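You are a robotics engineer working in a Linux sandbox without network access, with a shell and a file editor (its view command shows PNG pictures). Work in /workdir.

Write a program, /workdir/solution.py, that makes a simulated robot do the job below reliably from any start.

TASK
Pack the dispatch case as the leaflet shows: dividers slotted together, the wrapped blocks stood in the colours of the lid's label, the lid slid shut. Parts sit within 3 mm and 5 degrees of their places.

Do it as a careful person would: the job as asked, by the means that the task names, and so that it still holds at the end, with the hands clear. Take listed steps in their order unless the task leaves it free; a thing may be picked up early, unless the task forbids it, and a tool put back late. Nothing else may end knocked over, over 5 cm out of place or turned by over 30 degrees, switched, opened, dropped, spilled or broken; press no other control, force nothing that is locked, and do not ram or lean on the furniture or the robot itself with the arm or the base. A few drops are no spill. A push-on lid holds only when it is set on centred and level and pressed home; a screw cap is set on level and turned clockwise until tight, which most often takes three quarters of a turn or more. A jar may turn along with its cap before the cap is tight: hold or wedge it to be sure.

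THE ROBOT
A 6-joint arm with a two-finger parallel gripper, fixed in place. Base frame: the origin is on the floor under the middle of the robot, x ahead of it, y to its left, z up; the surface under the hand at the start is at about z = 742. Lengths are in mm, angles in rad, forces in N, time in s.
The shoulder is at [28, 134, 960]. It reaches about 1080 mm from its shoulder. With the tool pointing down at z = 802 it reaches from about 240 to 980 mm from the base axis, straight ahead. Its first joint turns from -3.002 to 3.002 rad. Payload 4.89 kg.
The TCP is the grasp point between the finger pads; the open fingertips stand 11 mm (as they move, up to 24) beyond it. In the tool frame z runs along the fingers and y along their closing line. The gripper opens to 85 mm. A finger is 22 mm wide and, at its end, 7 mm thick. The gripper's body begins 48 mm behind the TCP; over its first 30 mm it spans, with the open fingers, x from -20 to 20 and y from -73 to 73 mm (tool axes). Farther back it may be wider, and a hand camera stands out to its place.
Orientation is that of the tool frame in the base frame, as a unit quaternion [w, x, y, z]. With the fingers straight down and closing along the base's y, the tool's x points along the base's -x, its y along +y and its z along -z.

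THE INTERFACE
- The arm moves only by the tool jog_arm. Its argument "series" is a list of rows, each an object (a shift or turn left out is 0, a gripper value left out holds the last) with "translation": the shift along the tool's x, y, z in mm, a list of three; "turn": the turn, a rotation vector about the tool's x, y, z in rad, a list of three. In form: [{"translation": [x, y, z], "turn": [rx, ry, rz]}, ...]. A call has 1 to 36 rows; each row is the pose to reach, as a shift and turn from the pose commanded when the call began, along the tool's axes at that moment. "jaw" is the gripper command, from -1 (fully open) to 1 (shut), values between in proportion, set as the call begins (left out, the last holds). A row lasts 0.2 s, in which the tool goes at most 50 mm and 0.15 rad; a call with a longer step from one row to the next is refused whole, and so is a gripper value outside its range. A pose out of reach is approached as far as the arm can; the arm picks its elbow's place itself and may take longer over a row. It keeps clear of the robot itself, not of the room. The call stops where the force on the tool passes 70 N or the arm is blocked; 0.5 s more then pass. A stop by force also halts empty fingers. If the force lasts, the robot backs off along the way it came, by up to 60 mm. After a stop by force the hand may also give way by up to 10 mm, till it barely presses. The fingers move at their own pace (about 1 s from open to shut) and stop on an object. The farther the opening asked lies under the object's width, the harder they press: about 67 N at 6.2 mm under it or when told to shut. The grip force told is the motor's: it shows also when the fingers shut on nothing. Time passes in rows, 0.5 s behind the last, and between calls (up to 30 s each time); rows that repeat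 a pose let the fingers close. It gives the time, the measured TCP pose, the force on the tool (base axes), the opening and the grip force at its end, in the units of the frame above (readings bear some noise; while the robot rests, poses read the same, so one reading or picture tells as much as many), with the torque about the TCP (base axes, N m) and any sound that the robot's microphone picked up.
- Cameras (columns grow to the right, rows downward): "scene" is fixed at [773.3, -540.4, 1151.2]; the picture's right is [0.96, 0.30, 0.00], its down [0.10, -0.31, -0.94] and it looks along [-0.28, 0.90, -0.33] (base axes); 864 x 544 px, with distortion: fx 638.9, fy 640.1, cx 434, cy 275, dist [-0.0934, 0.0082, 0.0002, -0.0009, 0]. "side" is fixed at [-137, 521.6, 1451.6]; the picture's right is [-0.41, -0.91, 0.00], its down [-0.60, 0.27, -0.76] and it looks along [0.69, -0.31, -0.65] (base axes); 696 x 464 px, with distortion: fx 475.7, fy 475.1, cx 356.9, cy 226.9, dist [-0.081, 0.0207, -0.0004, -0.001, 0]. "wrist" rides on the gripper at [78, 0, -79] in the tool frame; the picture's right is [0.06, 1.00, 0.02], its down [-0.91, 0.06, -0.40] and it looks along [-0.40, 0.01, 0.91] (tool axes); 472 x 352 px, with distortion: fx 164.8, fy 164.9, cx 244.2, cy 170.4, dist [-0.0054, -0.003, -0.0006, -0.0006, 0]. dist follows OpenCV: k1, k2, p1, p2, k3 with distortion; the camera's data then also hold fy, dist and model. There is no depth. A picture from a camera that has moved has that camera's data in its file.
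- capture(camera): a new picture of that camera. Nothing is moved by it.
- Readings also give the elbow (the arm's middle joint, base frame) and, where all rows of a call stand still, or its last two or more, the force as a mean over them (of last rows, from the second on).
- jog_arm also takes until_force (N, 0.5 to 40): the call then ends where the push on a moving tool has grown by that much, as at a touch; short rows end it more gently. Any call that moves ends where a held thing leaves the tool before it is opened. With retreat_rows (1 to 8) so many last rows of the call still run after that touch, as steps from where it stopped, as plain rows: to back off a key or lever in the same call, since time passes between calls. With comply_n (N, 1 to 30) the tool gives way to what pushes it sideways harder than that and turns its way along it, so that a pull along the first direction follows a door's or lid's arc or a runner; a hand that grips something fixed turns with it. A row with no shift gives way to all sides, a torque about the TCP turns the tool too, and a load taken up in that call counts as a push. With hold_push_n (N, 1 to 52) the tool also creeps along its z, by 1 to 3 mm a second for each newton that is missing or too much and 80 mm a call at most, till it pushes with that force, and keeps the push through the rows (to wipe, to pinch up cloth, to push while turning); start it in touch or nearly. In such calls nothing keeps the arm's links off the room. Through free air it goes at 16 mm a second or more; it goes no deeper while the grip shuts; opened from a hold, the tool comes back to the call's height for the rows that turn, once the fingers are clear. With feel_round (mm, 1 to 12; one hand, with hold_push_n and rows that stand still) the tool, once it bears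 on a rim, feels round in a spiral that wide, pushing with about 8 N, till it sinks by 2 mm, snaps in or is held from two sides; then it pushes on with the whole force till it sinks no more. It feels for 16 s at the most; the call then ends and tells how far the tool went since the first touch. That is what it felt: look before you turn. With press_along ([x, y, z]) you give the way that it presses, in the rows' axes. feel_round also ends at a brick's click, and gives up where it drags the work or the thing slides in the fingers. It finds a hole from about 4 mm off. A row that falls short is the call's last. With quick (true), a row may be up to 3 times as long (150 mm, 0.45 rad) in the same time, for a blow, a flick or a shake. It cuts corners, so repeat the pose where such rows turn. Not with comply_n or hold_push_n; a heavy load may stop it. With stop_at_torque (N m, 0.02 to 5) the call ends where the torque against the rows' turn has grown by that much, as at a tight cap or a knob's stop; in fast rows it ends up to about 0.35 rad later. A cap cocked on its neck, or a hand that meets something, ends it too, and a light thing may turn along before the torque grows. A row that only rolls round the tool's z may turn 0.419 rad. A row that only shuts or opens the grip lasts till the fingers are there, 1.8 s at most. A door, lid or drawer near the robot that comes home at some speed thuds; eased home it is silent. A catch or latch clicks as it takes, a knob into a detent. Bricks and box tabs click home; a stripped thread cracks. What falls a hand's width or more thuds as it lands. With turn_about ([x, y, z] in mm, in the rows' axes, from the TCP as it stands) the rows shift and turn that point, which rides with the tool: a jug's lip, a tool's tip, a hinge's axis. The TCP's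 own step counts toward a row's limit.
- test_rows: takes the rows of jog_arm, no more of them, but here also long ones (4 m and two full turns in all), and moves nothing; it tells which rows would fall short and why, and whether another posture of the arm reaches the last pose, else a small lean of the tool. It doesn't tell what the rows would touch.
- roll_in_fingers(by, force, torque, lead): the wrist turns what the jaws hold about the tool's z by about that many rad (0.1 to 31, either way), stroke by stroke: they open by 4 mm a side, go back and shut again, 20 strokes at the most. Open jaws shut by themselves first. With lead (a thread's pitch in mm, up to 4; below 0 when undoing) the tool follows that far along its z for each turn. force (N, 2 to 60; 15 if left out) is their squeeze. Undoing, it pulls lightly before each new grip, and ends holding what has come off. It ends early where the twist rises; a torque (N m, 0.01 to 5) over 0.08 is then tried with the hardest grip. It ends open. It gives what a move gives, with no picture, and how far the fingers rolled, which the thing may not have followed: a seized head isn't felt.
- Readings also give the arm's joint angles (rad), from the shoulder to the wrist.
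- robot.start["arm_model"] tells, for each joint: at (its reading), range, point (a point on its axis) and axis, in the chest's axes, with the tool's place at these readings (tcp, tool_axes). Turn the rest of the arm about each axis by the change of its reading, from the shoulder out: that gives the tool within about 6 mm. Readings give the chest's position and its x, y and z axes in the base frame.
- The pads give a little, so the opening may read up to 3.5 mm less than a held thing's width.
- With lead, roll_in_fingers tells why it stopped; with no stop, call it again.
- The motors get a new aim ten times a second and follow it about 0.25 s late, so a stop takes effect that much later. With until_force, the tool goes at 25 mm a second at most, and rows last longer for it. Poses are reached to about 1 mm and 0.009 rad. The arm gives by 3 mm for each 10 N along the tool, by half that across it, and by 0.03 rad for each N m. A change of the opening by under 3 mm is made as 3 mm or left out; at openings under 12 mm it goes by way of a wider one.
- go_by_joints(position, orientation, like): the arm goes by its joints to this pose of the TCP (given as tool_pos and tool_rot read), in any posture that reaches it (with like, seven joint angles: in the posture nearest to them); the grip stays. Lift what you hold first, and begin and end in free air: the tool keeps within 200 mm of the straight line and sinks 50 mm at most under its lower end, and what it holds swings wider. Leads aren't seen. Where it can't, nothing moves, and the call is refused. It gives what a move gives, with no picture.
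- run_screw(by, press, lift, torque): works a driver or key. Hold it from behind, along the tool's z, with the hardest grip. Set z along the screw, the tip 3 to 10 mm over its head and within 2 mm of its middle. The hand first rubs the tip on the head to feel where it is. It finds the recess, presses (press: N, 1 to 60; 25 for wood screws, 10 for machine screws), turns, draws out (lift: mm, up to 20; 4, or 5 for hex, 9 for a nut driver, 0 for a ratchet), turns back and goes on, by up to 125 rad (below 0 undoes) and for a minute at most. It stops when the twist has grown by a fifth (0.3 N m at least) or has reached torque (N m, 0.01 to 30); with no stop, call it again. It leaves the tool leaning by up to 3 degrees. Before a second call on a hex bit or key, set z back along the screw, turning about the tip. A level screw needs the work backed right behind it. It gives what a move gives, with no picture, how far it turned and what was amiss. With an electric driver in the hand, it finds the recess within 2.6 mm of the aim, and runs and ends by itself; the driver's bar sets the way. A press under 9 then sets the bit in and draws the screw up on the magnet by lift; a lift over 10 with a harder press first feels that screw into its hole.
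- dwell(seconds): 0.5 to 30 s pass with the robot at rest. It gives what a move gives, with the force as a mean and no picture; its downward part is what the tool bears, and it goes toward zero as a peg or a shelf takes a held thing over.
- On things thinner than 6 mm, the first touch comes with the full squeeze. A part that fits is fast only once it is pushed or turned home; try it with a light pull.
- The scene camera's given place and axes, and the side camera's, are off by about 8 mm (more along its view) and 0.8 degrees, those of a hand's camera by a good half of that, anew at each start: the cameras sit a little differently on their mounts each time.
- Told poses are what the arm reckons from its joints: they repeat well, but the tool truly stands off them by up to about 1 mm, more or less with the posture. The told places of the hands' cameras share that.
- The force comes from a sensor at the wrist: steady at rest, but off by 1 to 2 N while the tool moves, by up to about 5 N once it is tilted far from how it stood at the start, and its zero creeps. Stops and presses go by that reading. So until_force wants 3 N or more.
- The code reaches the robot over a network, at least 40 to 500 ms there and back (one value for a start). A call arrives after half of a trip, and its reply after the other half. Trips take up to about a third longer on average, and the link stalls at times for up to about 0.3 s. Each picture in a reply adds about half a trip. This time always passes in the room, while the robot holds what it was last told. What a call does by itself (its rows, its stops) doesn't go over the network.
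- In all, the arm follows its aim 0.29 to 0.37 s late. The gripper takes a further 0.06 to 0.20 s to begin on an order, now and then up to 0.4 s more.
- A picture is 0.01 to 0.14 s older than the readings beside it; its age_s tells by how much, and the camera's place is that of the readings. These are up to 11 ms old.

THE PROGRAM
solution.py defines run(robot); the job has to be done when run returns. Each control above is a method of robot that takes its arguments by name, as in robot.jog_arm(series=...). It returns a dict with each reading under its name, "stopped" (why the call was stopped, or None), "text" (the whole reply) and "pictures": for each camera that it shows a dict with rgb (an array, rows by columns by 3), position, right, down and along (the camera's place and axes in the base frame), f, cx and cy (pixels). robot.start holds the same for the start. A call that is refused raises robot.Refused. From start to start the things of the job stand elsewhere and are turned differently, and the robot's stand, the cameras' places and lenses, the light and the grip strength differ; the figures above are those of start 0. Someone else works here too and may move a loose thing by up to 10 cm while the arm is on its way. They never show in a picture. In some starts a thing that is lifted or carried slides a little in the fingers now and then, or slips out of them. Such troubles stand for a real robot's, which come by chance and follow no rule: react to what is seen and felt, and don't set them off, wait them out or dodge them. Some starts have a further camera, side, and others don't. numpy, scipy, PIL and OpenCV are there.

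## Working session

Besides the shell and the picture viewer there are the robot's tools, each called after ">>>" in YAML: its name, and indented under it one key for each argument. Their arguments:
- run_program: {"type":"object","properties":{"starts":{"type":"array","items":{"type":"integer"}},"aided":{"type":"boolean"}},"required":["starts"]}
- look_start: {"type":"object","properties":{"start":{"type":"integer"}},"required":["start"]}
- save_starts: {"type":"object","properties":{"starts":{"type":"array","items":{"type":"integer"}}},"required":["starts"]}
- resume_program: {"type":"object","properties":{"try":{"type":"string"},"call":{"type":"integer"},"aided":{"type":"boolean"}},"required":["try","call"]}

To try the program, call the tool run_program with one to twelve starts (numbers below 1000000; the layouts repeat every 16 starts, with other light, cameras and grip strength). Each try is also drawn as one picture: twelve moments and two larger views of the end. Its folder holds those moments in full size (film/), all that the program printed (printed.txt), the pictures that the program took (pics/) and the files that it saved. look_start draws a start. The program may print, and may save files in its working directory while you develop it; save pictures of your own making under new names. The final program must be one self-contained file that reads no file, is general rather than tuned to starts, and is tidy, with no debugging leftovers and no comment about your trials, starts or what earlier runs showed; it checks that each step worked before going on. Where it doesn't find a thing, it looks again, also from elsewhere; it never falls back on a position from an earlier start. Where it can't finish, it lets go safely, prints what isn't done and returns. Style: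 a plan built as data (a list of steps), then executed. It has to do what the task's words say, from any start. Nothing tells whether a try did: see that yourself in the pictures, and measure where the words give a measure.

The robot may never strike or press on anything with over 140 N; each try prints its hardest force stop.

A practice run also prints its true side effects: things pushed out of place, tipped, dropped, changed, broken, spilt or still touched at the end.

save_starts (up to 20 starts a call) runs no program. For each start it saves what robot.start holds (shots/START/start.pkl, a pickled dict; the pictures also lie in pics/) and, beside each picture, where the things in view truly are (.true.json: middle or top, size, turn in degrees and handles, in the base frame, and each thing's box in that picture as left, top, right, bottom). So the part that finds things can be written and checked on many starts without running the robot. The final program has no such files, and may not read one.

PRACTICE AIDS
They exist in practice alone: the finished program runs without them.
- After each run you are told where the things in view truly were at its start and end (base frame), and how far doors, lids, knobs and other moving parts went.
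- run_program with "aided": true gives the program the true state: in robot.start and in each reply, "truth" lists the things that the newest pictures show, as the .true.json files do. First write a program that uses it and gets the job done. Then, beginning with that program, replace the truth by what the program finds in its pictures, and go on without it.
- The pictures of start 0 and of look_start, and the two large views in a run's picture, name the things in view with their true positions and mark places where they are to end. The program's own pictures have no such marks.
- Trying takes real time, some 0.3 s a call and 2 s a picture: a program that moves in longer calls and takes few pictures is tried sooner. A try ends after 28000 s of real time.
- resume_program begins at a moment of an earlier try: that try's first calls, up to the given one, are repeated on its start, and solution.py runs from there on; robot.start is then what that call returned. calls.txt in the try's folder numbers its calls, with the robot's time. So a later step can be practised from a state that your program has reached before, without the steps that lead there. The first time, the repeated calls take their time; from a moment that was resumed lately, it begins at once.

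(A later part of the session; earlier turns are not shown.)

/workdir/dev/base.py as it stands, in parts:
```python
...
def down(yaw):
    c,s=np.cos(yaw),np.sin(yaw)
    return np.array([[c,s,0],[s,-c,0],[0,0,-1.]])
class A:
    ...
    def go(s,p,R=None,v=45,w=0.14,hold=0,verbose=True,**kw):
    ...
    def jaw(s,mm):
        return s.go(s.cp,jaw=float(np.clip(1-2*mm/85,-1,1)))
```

```bash
cd /workdir; tail -n +2 runs/003_start9/printed.txt | head -40 | cut -c1-400; head -c 300 runs/003_start9/printed.txt; ls -R runs/003_start9; head -5 runs/003_start9/calls.txt | cut -c1-300
```

```text
go [ 290.1  338.6 1047.3] err [ 0.1 -0.1 -0.2] rerr mrad [ 0. -2. -0.] F [0.1, 0.0, -0.8] open 85.3 q6 0.639 None t 1.0 [] 0.36
time: 1.0
tool_pos: [290.2, 338.5, 1047.1]
tool_rot: [0.001, -0.001, 1.0, 0.0]
ft_force: [0.1, 0.0, -0.8]
torque: [-0.01, 0.02, -0.01]
opening: 85.3
gripper_force: 0.1
joint angles: [0.641, -0.229, 0.0, 2.018, 1.791, 1.571, 0.639]
elbow: [-21.0, -52.1, 1373.9]
joints allow a turn about the tool's z of: [2.269, -3.665]
chest position: [0.0, -0.0, 960.1]
chest axes: [[1.0, 0.0, 0.0], [0.0, 1.0, 0.0], [0.0, 0.0, 1.0]]
dict_keys(['stopped', 'text', 'time', 'tool_pos', 'tool_rot', 'ft_force', 'torque', 'opening', 'gripper_force', 'joint angles', 'elbow', "joints allow a turn about the tool's z of", 'chest position', 'chest axes', 'truth', 'pictures'])
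taken dict_keys(['stopped', 'text', 'taken', 'truth', 'pictures'])
go [ 198.07  655.28 1020.  ] err [-0.17  0.42 -0.5 ] rerr mrad [ 2.38 -3.21 -0.26] F [0.1, -0.3, 1.4] open 85.3 q6 -0.115 None t 4.4 [] 1.0
go [ 198.07  655.28 1020.  ] err [ 0.33  0.52 -0.5 ] rerr mrad [ 1.19 -1.61 -0.26] F [0.0, -0.8, 0.4] open 85.3 q6 -0.115 None t 5.8 [] 0.46
go [227. 751. 880.] err [0.5 0.2 0.1] rerr mrad [ 1.13 -1.65 -1.66] F [0.4, 0.1, -0.2] open 85.3 q6 -0.024 None t 7.5 [] 0.84
go [227.3 751.  880. ] err [ 0.  -0.1 -0.6] rerr mrad [ 2.78 -0.52 -1.66] F [0.8, 0.0, 0.0] open 85.3 q6 -0.026 None t 8.6 [] 0.35
go [227.6 751.  880. ] err [-0.3 -0.1 -0.7] rerr mrad [ 2.78 -0.52 -1.66] F [0.7, 0.2, -0.2] open 85.3 q6 -0.026 None t 9.7 [] 0.35
go [227.3 751.  880. ] err [ 0.  -0.1 -0.7] rerr mrad [ 2.78 -0.52 -1.66] F [0.7, 0.0, -0.1] open 85.3 q6 -0.026 None t 10.7 [] 0.36
go [227.3 751.5 880. ] err [ 0.4  0.1 -0.6] rerr mrad [ 2.78 -0.52 -1.66] F [0.9, 0.0, -0.1] open 85.3 q6 -0.026 None t 11.8 [] 0.36
go [227.3 751.  880. ] err [ 0.2  0.6 -0.4] rerr mrad [ 2.78 -0.52 -1.66] F [1.0, 0.0, -0.1] open 85.3 q6 -0.026 None t 12.9 [] 0.65
go [232.3 751.  880. ] err [ 0.  -0.1 -0.5] rerr mrad [ 2.78 -0.52 -1.66] F [0.3, 0.1, 0.0] open 85.3 q6 -0.031 None t 14.0 [] 0.37
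go [227.3 751.  880. ] err [ 0.5  0.3 -0.3] rerr mrad [ 2.78 -0.52 -1.66] F [0.7, -0.5, -0.5] open 85.3 q6 -0.026 None t 15.0 [] 0.38
go [227.3 751.  880. ] err [ 0.4  0.3 -0.3] rerr mrad [ 2.78 -0.52 -1.66] F [1.1, -0.1, -0.2] open 40.5 q6 -0.026 None t 16.7 [] 0.56
go [227.3 751.  880. ] err [ 0.4  0.3 -0.3] rerr mrad [ 2.78 -0.52 -1.66] F [1.3, -0.8, -0.3] open 30.3 q6 -0.026 None t 18.2 [] 0.5
go [227.3 751.  880. ] err [ 0.4  0.3 -0.3] rerr mrad [ 2.78 -0.52 -1.66] F [1.1, -0.3, -0.5] open 27.2 q6 -0.026 None t 20.0 [] 0.83
go [227.3 751.  880. ] err [ 0.4  0.3 -0.3] rerr mrad [ 2.78 -0.52 -1.66] F [1.1, -0.5, -0.3] open 24.5 q6 -0.026 None t 21.7 [] 0.57
go [227.3 751.  880. ] err [ 0.4  0.3 -0.3] rerr mrad [ 2.78 -0.52 -1.66] F [0.9, -0.4, -0.3] open 12.2 q6 -0.026 None t 23.0 [] 0.44
go [227.3 751.  880. ] err [ 0.4  0.3 -0.3] rerr mrad [ 2.78 -0.52 -1.66] F [1.1, -0.6, -0.4] open 8.5 q6 -0.026 None t 24.8 [] 0.54
go [227.3 751.  880. ] err [ 0.4  0.3 -0.3] rerr mrad [ 2.78 -0.52 -1.66] F [1.2, -0.3, -0.6] open 5.1 q6 -0.026 None t 26.6 [] 0.82
go [227.3 751.  880. ] err [ 0.4  0.3 -0.3] rerr mrad [ 2.78 -0.52 -1.66] F [1.0, -0.4, -0.5] open 0.0 q6 -0.026 None t 27.8 [] 0.49
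go [227.3 751.  880. ] err [ 0.4  0.3 -0.3] rerr mrad [ 2.78 -0.52 -1.66] F [1.2, -0.5, -0.3] open 9.9 q6 -0.026 None t 29.3 [] 0.52
go [227.3 751.  880. ] err [ 0.4  0.3 -0.3] rerr mrad [ 2.78 -0.52 -1.66] F [1.1, -0.7, -0.3] open 84.7 q6 -0.026 None t 31.4 [] 0.64
[{'name': 'dispatch case', 'centre': [227.0, 751.0, 782.0], 'size': [160.0, 124.0, 84.0], 'yaw': -21.0, 'tilt': 0, 'foot_top_z': [740.0, 824.0]}, {'name': 'long divider', 'centre': [12.0, 728.0, 761.0], 'size': [146.0, 6.0, 34.0], 'yaw': -5.0, 'tilt': 0, 'foot_top_z': [744.0, 778.0]}, {'name': 'longruns/003_start9:
calls.txt
film
film.png
pics
printed.txt
solution.py

runs/003_start9/film:
00_0s.png
01_6s.png
02_6s.png
03_12s.png
04_12s.png
05_18s.png
06_18s.png
07_25s.png
08_25s.png
09_31s.png
10_31s.png
11_32s.png

runs/003_start9/pics:
000_scene.json
000_scene.png
000_side.json
000_side.png
000_wrist.json
000_wrist.png
002_wrist.json
002_wrist.png
1 1.0 s jog_arm
2 1.2 s capture
3 4.4 s jog_arm
4 5.8 s jog_arm
5 7.5 s jog_arm
```

View /workdir/runs/003_start9/film.png

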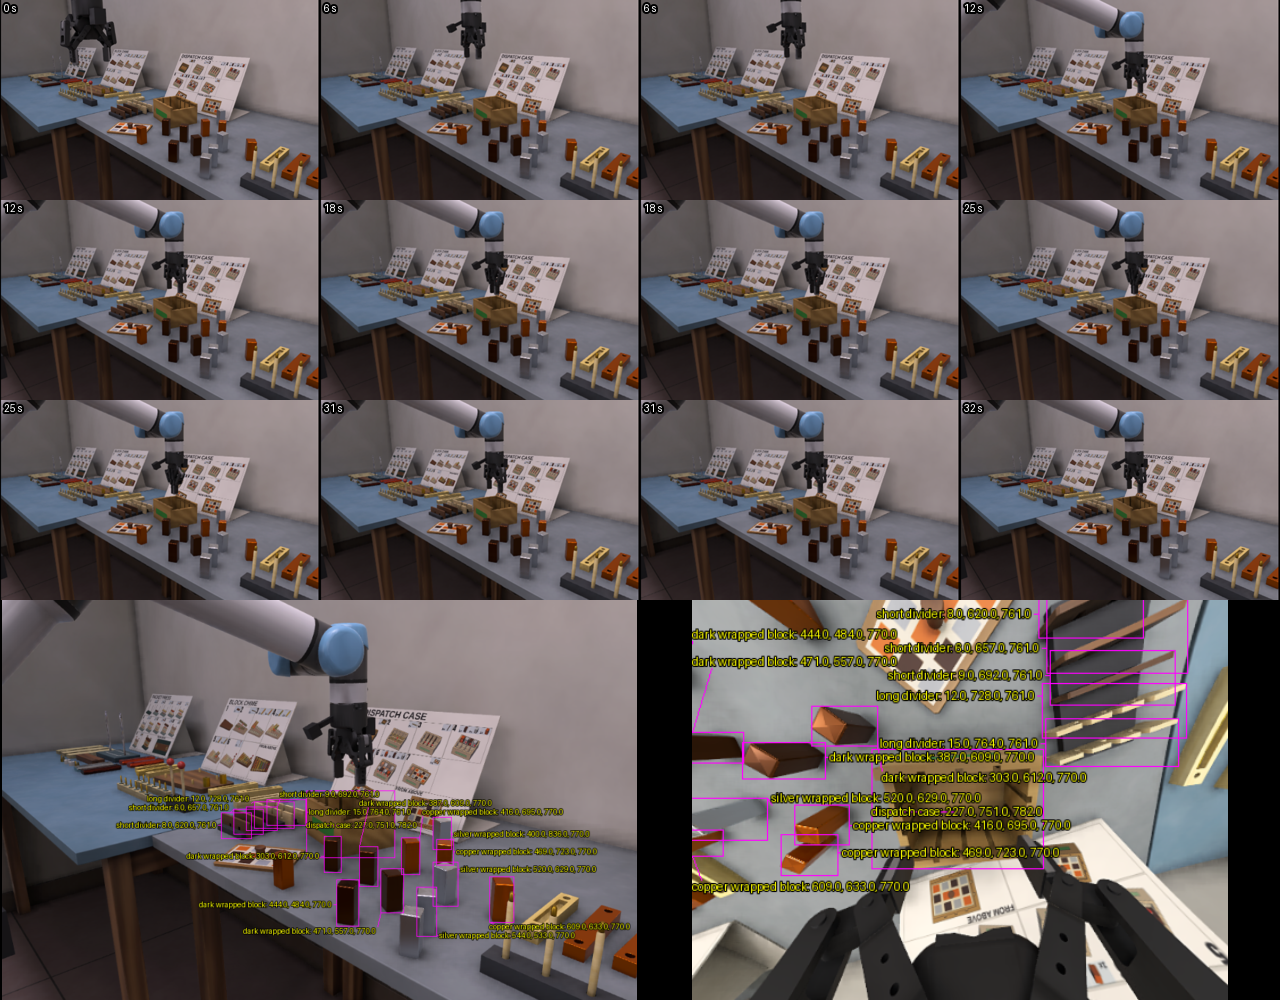

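```bash
cd /workdir; cat > dev/cam.py <<'E'
import numpy as np, cv2, json
def load(p):
    p=p.replace('.png','').replace('.json','')
    d=json.load(open(p+'.json')); d={k:(np.array(v,float) if isinstance(v,list) else v) for k,v in d.items()}
    d['rgb']=cv2.imread(p+'.png')[:,:,::-1].copy(); return d
def K(d): return np.array([[d['f'],0,d['cx']],[0,d['fy'],d['cy']],[0,0,1]])
def Rm(d): return np.array([d['right'],d['down'],d['along']])
def back(d,uv,z):
    n=cv2.undistortPoints(np.array(uv,float).reshape(-1,1,2),K(d),d['dist']).reshape(-1,2)
    r=np.c_[n,np.ones(len(n))]@Rm(d)
    return d['position']+r*((z-d['position'][2])/r[:,2])[:,None]
E
python3 -c "
from dev.cam import *
d=load('shots/9/pics/000_side'); print(back(d,[(385,289)],766),back(d,[(352,260),(410,255),(422,331),(358,336)],746))
d=load('shots/9/pics/000_scene'); print({k:v for k,v in d.items() if k!='rgb'})
"
```

```text
[[173.48195849 559.71066291 766.        ]] [[218.16847255 638.92991106 746.        ]
 [265.71953329 541.77952473 746.        ]
 [129.71473311 476.75413434 746.        ]
 [ 83.32397499 576.07570587 746.        ]]
{'position': array([ 841. ,   -7.9, 1097.1]), 'right': array([0.7443, 0.6679, 0.    ]), 'down': array([ 0.1724, -0.1921, -0.9661]), 'along': array([-0.6453,  0.719 , -0.2581]), 'f': 655.5, 'cx': 440.4, 'cy': 268.1, 'fy': 655.3, 'dist': array([-0.0494,  0.0247, -0.0006, -0.0006,  0.    ]), 'model': 'radial', 'age_s': 0.114}
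```

```bash
cd /workdir; cat dev/base.py > solution.py; cat >> solution.py <<'E'
def run(robot):
    a=A(robot); z0=740
    S=robot.start['pictures']['scene']; al=S['along']; vy=np.arctan2(al[1],al[0])
    cap=lambda c='scene': robot.capture(camera=c)
    rad=np.radians
    def show(dist,dz,yaw):
        a.go(S['position']+al*dist+[0,0,dz],down(yaw),hold=1); cap()
    def pick(x,y,z,yaw,w):
        a.go([x,y,z0+250],down(yaw),jaw=1-2*w/85); a.go([x,y,z+50]); cap('wrist'); a.go([x,y,z],v=15); a.jaw(0); cap('wrist'); a.go([x,y,z+50],v=10);  a.go([x,y,z0+250]); cap('wrist')
    def put(x,y,z,yaw,w):
        a.go([x,y,z0+250],down(yaw)); a.go([x,y,z+30]); a.go([x,y,z],v=5,until_force=8); a.jaw(w); a.go([x,y,z0+250])
    a.go(S['position']+al*220,down(vy)); 
    for w in (85,24,0):
        a.jaw(w); show(220,-30,vy); cap('wrist')
    show(220,-30,vy+np.pi/2)
    g=(12,728,778+24-12,rad(175),30)
    g=(12+17.5,728-1.5,778+24-12,rad(175),30)
    pick(*g); show(170,40,vy+np.pi/2); show(150,40,vy); show(170,80,vy+0.7); put(*g)
    g=(6,657,778+24-12,rad(175),30)
    pick(*g); show(140,40,vy+np.pi/2); show(140,40,vy); show(150,80,vy+0.7); put(*g)
    g=(303,612,800+24-12,rad(204),45)
    pick(*g); show(140,50,vy+np.pi/2); show(140,70,vy+0.6); put(*g)
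    for yw in (rad(205),rad(295)):
        a.go([173,560,z0+100],down(yw),jaw=-0.3);a.go([173,560,z0+24+10],v=10); a.jaw(10); a.jaw(55); a.go([173,560,z0+100])
    g=(173,560,z0+24+10,rad(205),50)
    pick(*g); show(190,75,vy); show(190,75,vy+np.pi/2); show(190,0,vy+0.6); show(190,115,vy+0.6); put(*g)
    cy=rad(-21); n=np.array([np.sin(cy),-np.cos(cy)])*57
    g=(227+n[0],751+n[1],824+24-30,cy+np.pi,35)
    pick(*g)
    for yw,dist,dz in ((vy,200,-6),(vy,200,35),(vy+0.6,220,0),(vy+np.pi/2,260,-40),(vy-0.6,220,-40)):
        off=np.array([np.sin(yw),-np.cos(yw),0])*-57
        a.go(S['position']+al*dist+[0,0,dz]+off,down(yw),hold=1); cap()
    put(*g)
E
```

```text
(no output)
```

>>> run_program:
  starts: [9]
  aided: true

```text
start 9: the program ran to its end; ended at 223 s after 129 calls; force stops 0; side effects: none; picture: runs/004_start9/film.png
truly, at the start (base frame, mm): dispatch case middle [227.0, 751.0, 782.0], turned -21.0 degrees; long divider middle [12.0, 728.0, 761.0], turned -5.0 degrees; long divider middle [15.0, 764.0, 761.0], turned -5.0 degrees; short divider middle [8.0, 620.0, 761.0], turned -5.0 degrees; short divider middle [6.0, 657.0, 761.0], turned -5.0 degrees; short divider middle [9.0, 692.0, 761.0], turned -5.0 degrees; copper wrapped block middle [609.0, 633.0, 770.0], turned 33.0 degrees; silver wrapped block middle [520.0, 629.0, 770.0], turned 168.0 degrees; dark wrapped block middle [471.0, 557.0, 770.0], turned -122.0 degrees; silver wrapped block middle [544.0, 533.0, 770.0], turned 118.0 degrees; dark wrapped block middle [303.0, 612.0, 770.0], turned 24.0 degrees; copper wrapped block middle [469.0, 723.0, 770.0], turned 115.0 degrees; copper wrapped block middle [416.0, 695.0, 770.0], turned 50.0 degrees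; dark wrapped block middle [444.0, 484.0, 770.0], turned -157.0 degrees; silver wrapped block middle [400.0, 836.0, 770.0], turned -118.0 degrees; dark wrapped block middle [387.0, 609.0, 770.0], turned -67.0 degrees
truly, at the end (base frame, mm): dispatch case middle [226.0, 751.0, 782.0], turned -21.0 degrees; long divider middle [14.0, 728.0, 761.0], turned -5.0 degrees; long divider middle [15.0, 764.0, 761.0], turned -5.0 degrees; short divider middle [8.0, 620.0, 761.0], turned -5.0 degrees; short divider middle [7.0, 657.0, 761.0], turned -5.0 degrees; short divider middle [9.0, 692.0, 761.0], turned -5.0 degrees; copper wrapped block middle [609.0, 633.0, 770.0], turned 33.0 degrees; silver wrapped block middle [520.0, 629.0, 770.0], turned 168.0 degrees; dark wrapped block middle [471.0, 557.0, 770.0], turned -122.0 degrees; silver wrapped block middle [544.0, 533.0, 770.0], turned 118.0 degrees; dark wrapped block middle [303.0, 612.0, 770.0], turned 24.0 degrees; copper wrapped block middle [469.0, 723.0, 770.0], turned 115.0 degrees; copper wrapped block middle [416.0, 695.0, 770.0], turned 50.0 degrees; dark wrapped block middle [444.0, 484.0, 770.0], turned -157.0 degrees; silver wrapped block middle [400.0, 836.0, 770.0], turned -118.0 degrees; dark wrapped block middle [387.0, 609.0, 770.0], turned -67.0 degrees
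179.9 [] 1.12
go [173. 560. 774.] err [0.5 0.  0. ] rerr mrad [-3.47 -2.82 -0.73] F [0.3, -0.4, -0.1] open 50.0 q6 0.702 None t 181.6 [] 0.7
go [173. 560. 990.] err [-0.1 -0.7 -0.1] rerr mrad [-1.52 -2.38 -3.11] F [0.2, -0.3, -0.5] open 50.0 q6 0.702 None t 183.5 [] 0.93
go [206.57 697.79 990.  ] err [ 0.13  0.01 -0.2 ] rerr mrad [-2.7  -3.57 -1.6 ] F [0.2, -0.9, -0.9] open 34.7 q6 1.543 None t 185.6 [] 0.74
go [206.57 697.79 868.  ] err [0.43 0.41 0.1 ] rerr mrad [-2.7  -3.57  0.37] F [-0.1, -0.3, 0.5] open 34.7 q6 1.541 None t 187.1 [] 0.52
go [206.57 697.79 818.  ] err [0.63 0.41 0.  ] rerr mrad [-2.7  -3.57  0.37] F [0.4, -0.3, 0.7] open 34.7 q6 1.541 None t 189.0 [] 0.64
go [206.57 697.79 818.  ] err [0.63 0.31 0.  ] rerr mrad [-0.73 -3.93  0.37] F [1.1, 0.8, 0.6] open 10.9 q6 1.543 None t 191.1 [] 1.01
go [206.57 697.79 868.  ] err [ 0.23 -0.79 -0.2 ] rerr mrad [-2.7  -3.57  0.37] F [0.1, 0.4, -6.4] open 10.9 q6 1.541 None t 193.4 [] 1.47
go [206.57 697.79 990.  ] err [-0.07  0.01 -0.3 ] rerr mrad [-2.7  -3.57  0.37] F [0.1, -0.5, -6.1] open 10.9 q6 1.543 None t 195.1 [] 0.97
go [ 669.52   97.83 1039.48] err [ 0.18 -1.13  0.12] rerr mrad [ 0.    0.   -1.14] F [-0.1, -0.4, -5.9] open 10.9 q6 0.778 None t 199.8 [] 3.19
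go [ 669.52   97.83 1080.48] err [-0.82  0.17 -0.08] rerr mrad [ 0.    0.   -1.14] F [0.0, 0.3, -6.0] open 10.9 q6 0.78 None t 201.4 [] 0.9
go [ 685.52   94.91 1040.32] err [-0.12 -0.01 -0.02] rerr mrad [-1.99  0.24 -3.14] F [0.6, -0.9, -6.1] open 10.9 q6 0.18 None t 203.7 [] 1.59
go [711.29 136.62 989.99] err [ 0.61  0.08 -0.09] rerr mrad [ 3.3  -3.02 -1.25] F [-0.3, -0.3, -6.0] open 10.9 q6 -0.726 None t 206.5 [] 1.77
go [ 642.53  142.81 1000.32] err [ 0.57 -0.31 -0.12] rerr mrad [6.96 1.88 5.84] F [0.3, -0.5, -5.3] open 10.9 q6 1.447 None t 211.0 [] 3.15
go [206.57 697.79 990.  ] err [ 0.13  0.11 -0.2 ] rerr mrad [-5.02 -5.17  4.67] F [0.3, -0.3, -5.2] open 10.9 q6 1.541 None t 215.6 [] 3.21
go [206.57 697.79 848.  ] err [ 0.23  0.11 -0.3 ] rerr mrad [-0.73 -3.93  2.7 ] F [-0.3, 0.1, -5.2] open 10.9 q6 1.539 None t 217.3 [] 1.24
go [206.57 697.79 818.  ] err [ 0.83 -0.09  0.1 ] rerr mrad [ 3.21 -4.66  2.34] F [-0.6, -0.7, -4.0] open 10.9 q6 1.539 None t 219.6 [] 1.7
go [206.57 697.79 818.  ] err [ 0.93 -0.19  0.2 ] rerr mrad [-3.57  2.69  4.67] F [0.2, 0.0, 0.1] open 35.7 q6 1.536 None t 221.1 [] 0.72
go [206.57 697.79 990.  ] err [0.53 0.01 0.1 ] rerr mrad [-1.97  0.36  4.67] F [1.0, 0.1, -1.0] open 35.7 q6 1.538 None t 222.7 [] 0.6
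```

```bash
cd /workdir; cat > dev/mont.py <<'E'
import sys,cv2,numpy as np,os
def mont(files,out,cols,scale=1.0,crop=None):
    ims=[]
    for f in files:
        i=cv2.imread(f) if isinstance(f,str) else f
        if crop: i=i[crop[1]:crop[3],crop[0]:crop[2]]
        i=cv2.resize(i,None,fx=scale,fy=scale,interpolation=cv2.INTER_CUBIC if scale>1 else cv2.INTER_AREA)
        if ims and i.shape!=ims[0].shape: i=cv2.resize(i,ims[0].shape[1::-1])
        if isinstance(f,str): cv2.putText(i,os.path.basename(f)[:-4],(3,14),0,0.45,(0,255,255),1)
        ims.append(i)
    while len(ims)%cols: ims.append(ims[0]*0)
    cv2.imwrite(out,np.vstack([np.hstack(ims[k:k+cols]) for k in range(0,len(ims),cols)]))
if __name__=='__main__':
    mont(sys.argv[4:],sys.argv[1],int(sys.argv[2]),float(sys.argv[3]))
E
F=($(ls runs/004_start9/pics/*scene.png)); echo ${F[@]##*/}; python3 dev/mont.py dev/a.png 4 0.5 ${F[@]:1:21}; grep -o "F \[.*open [0-9.]*" runs/004_start9/printed.txt | awk '{print $NF}' | uniq | tr '\n' ' '
```

```text
000_scene.png 005_scene.png 009_scene.png 013_scene.png 016_scene.png 030_scene.png 032_scene.png 034_scene.png 055_scene.png 057_scene.png 059_scene.png 080_scene.png 082_scene.png 113_scene.png 115_scene.png 117_scene.png 119_scene.png 137_scene.png 139_scene.png 141_scene.png 143_scene.png 145_scene.png
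85.3 23.5 0.0 29.9 6.1 29.9 6.1 29.9 44.9 24.5 24.1 44.9 56.1 20.7 55.1 20.7 55.1 50.0 20.7 50.0 34.7 10.9 35.7 
```

View /workdir/dev/a.png

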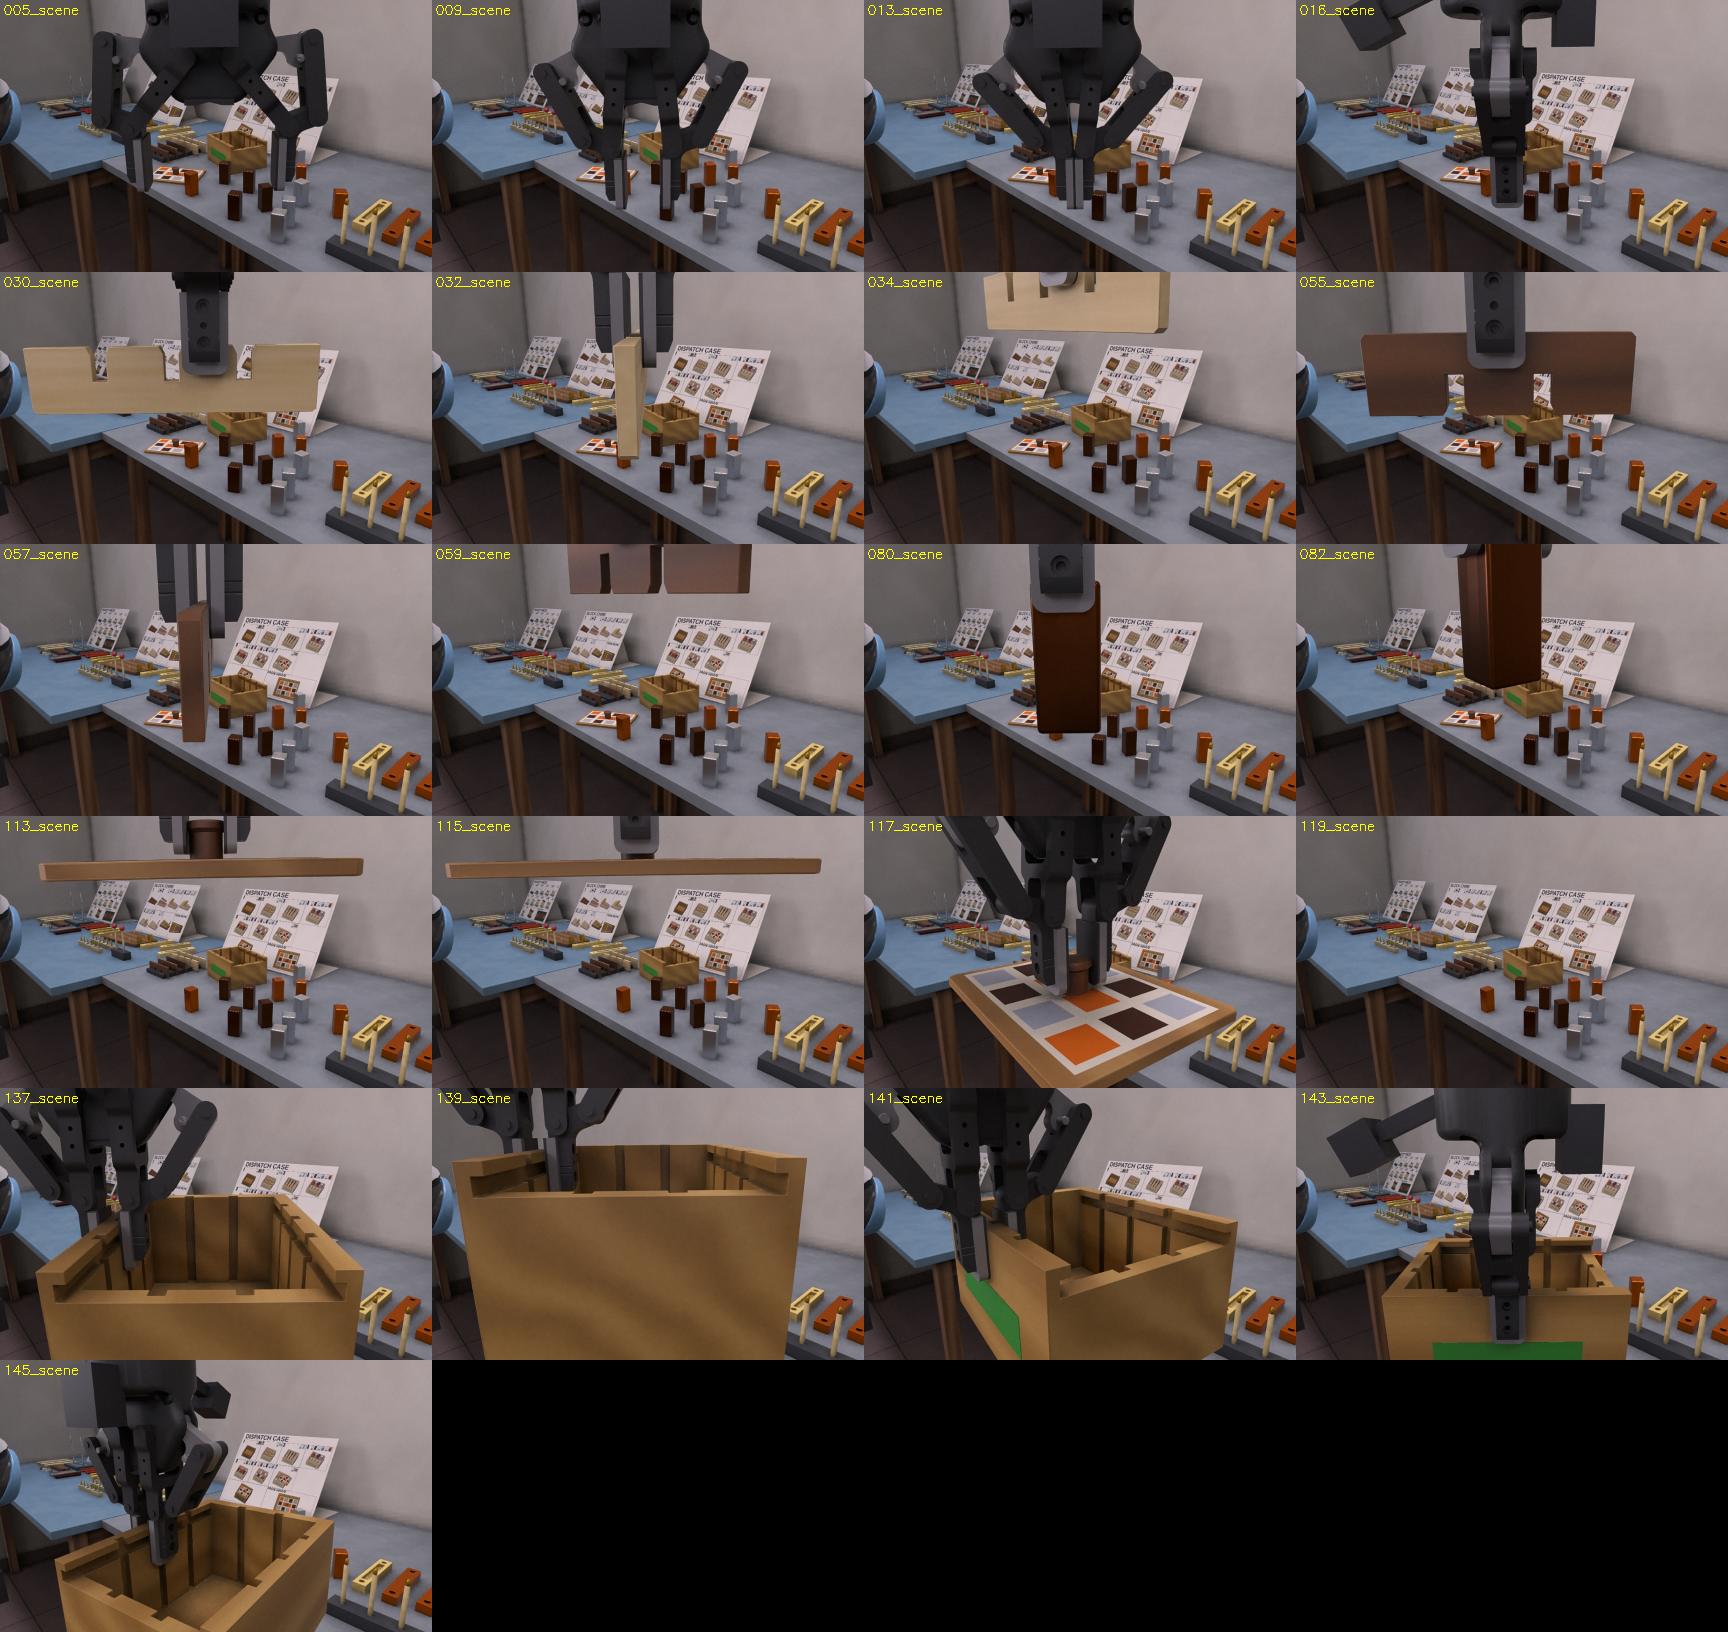

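```bash
cd /workdir; P=runs/004_start9/pics; python3 dev/mont.py dev/a.png 2 1 $P/137_scene.png $P/139_scene.png $P/141_scene.png $P/145_scene.png;  python3 dev/mont.py dev/b.png 2 1 $P/030_scene.png $P/055_scene.png $P/113_scene.png $P/117_scene.png; F=($(ls runs/004_start9/pics/*wrist.png)); python3 dev/mont.py dev/c.png 4 1 ${F[@]:3:16}
```

```text
(no output)
```

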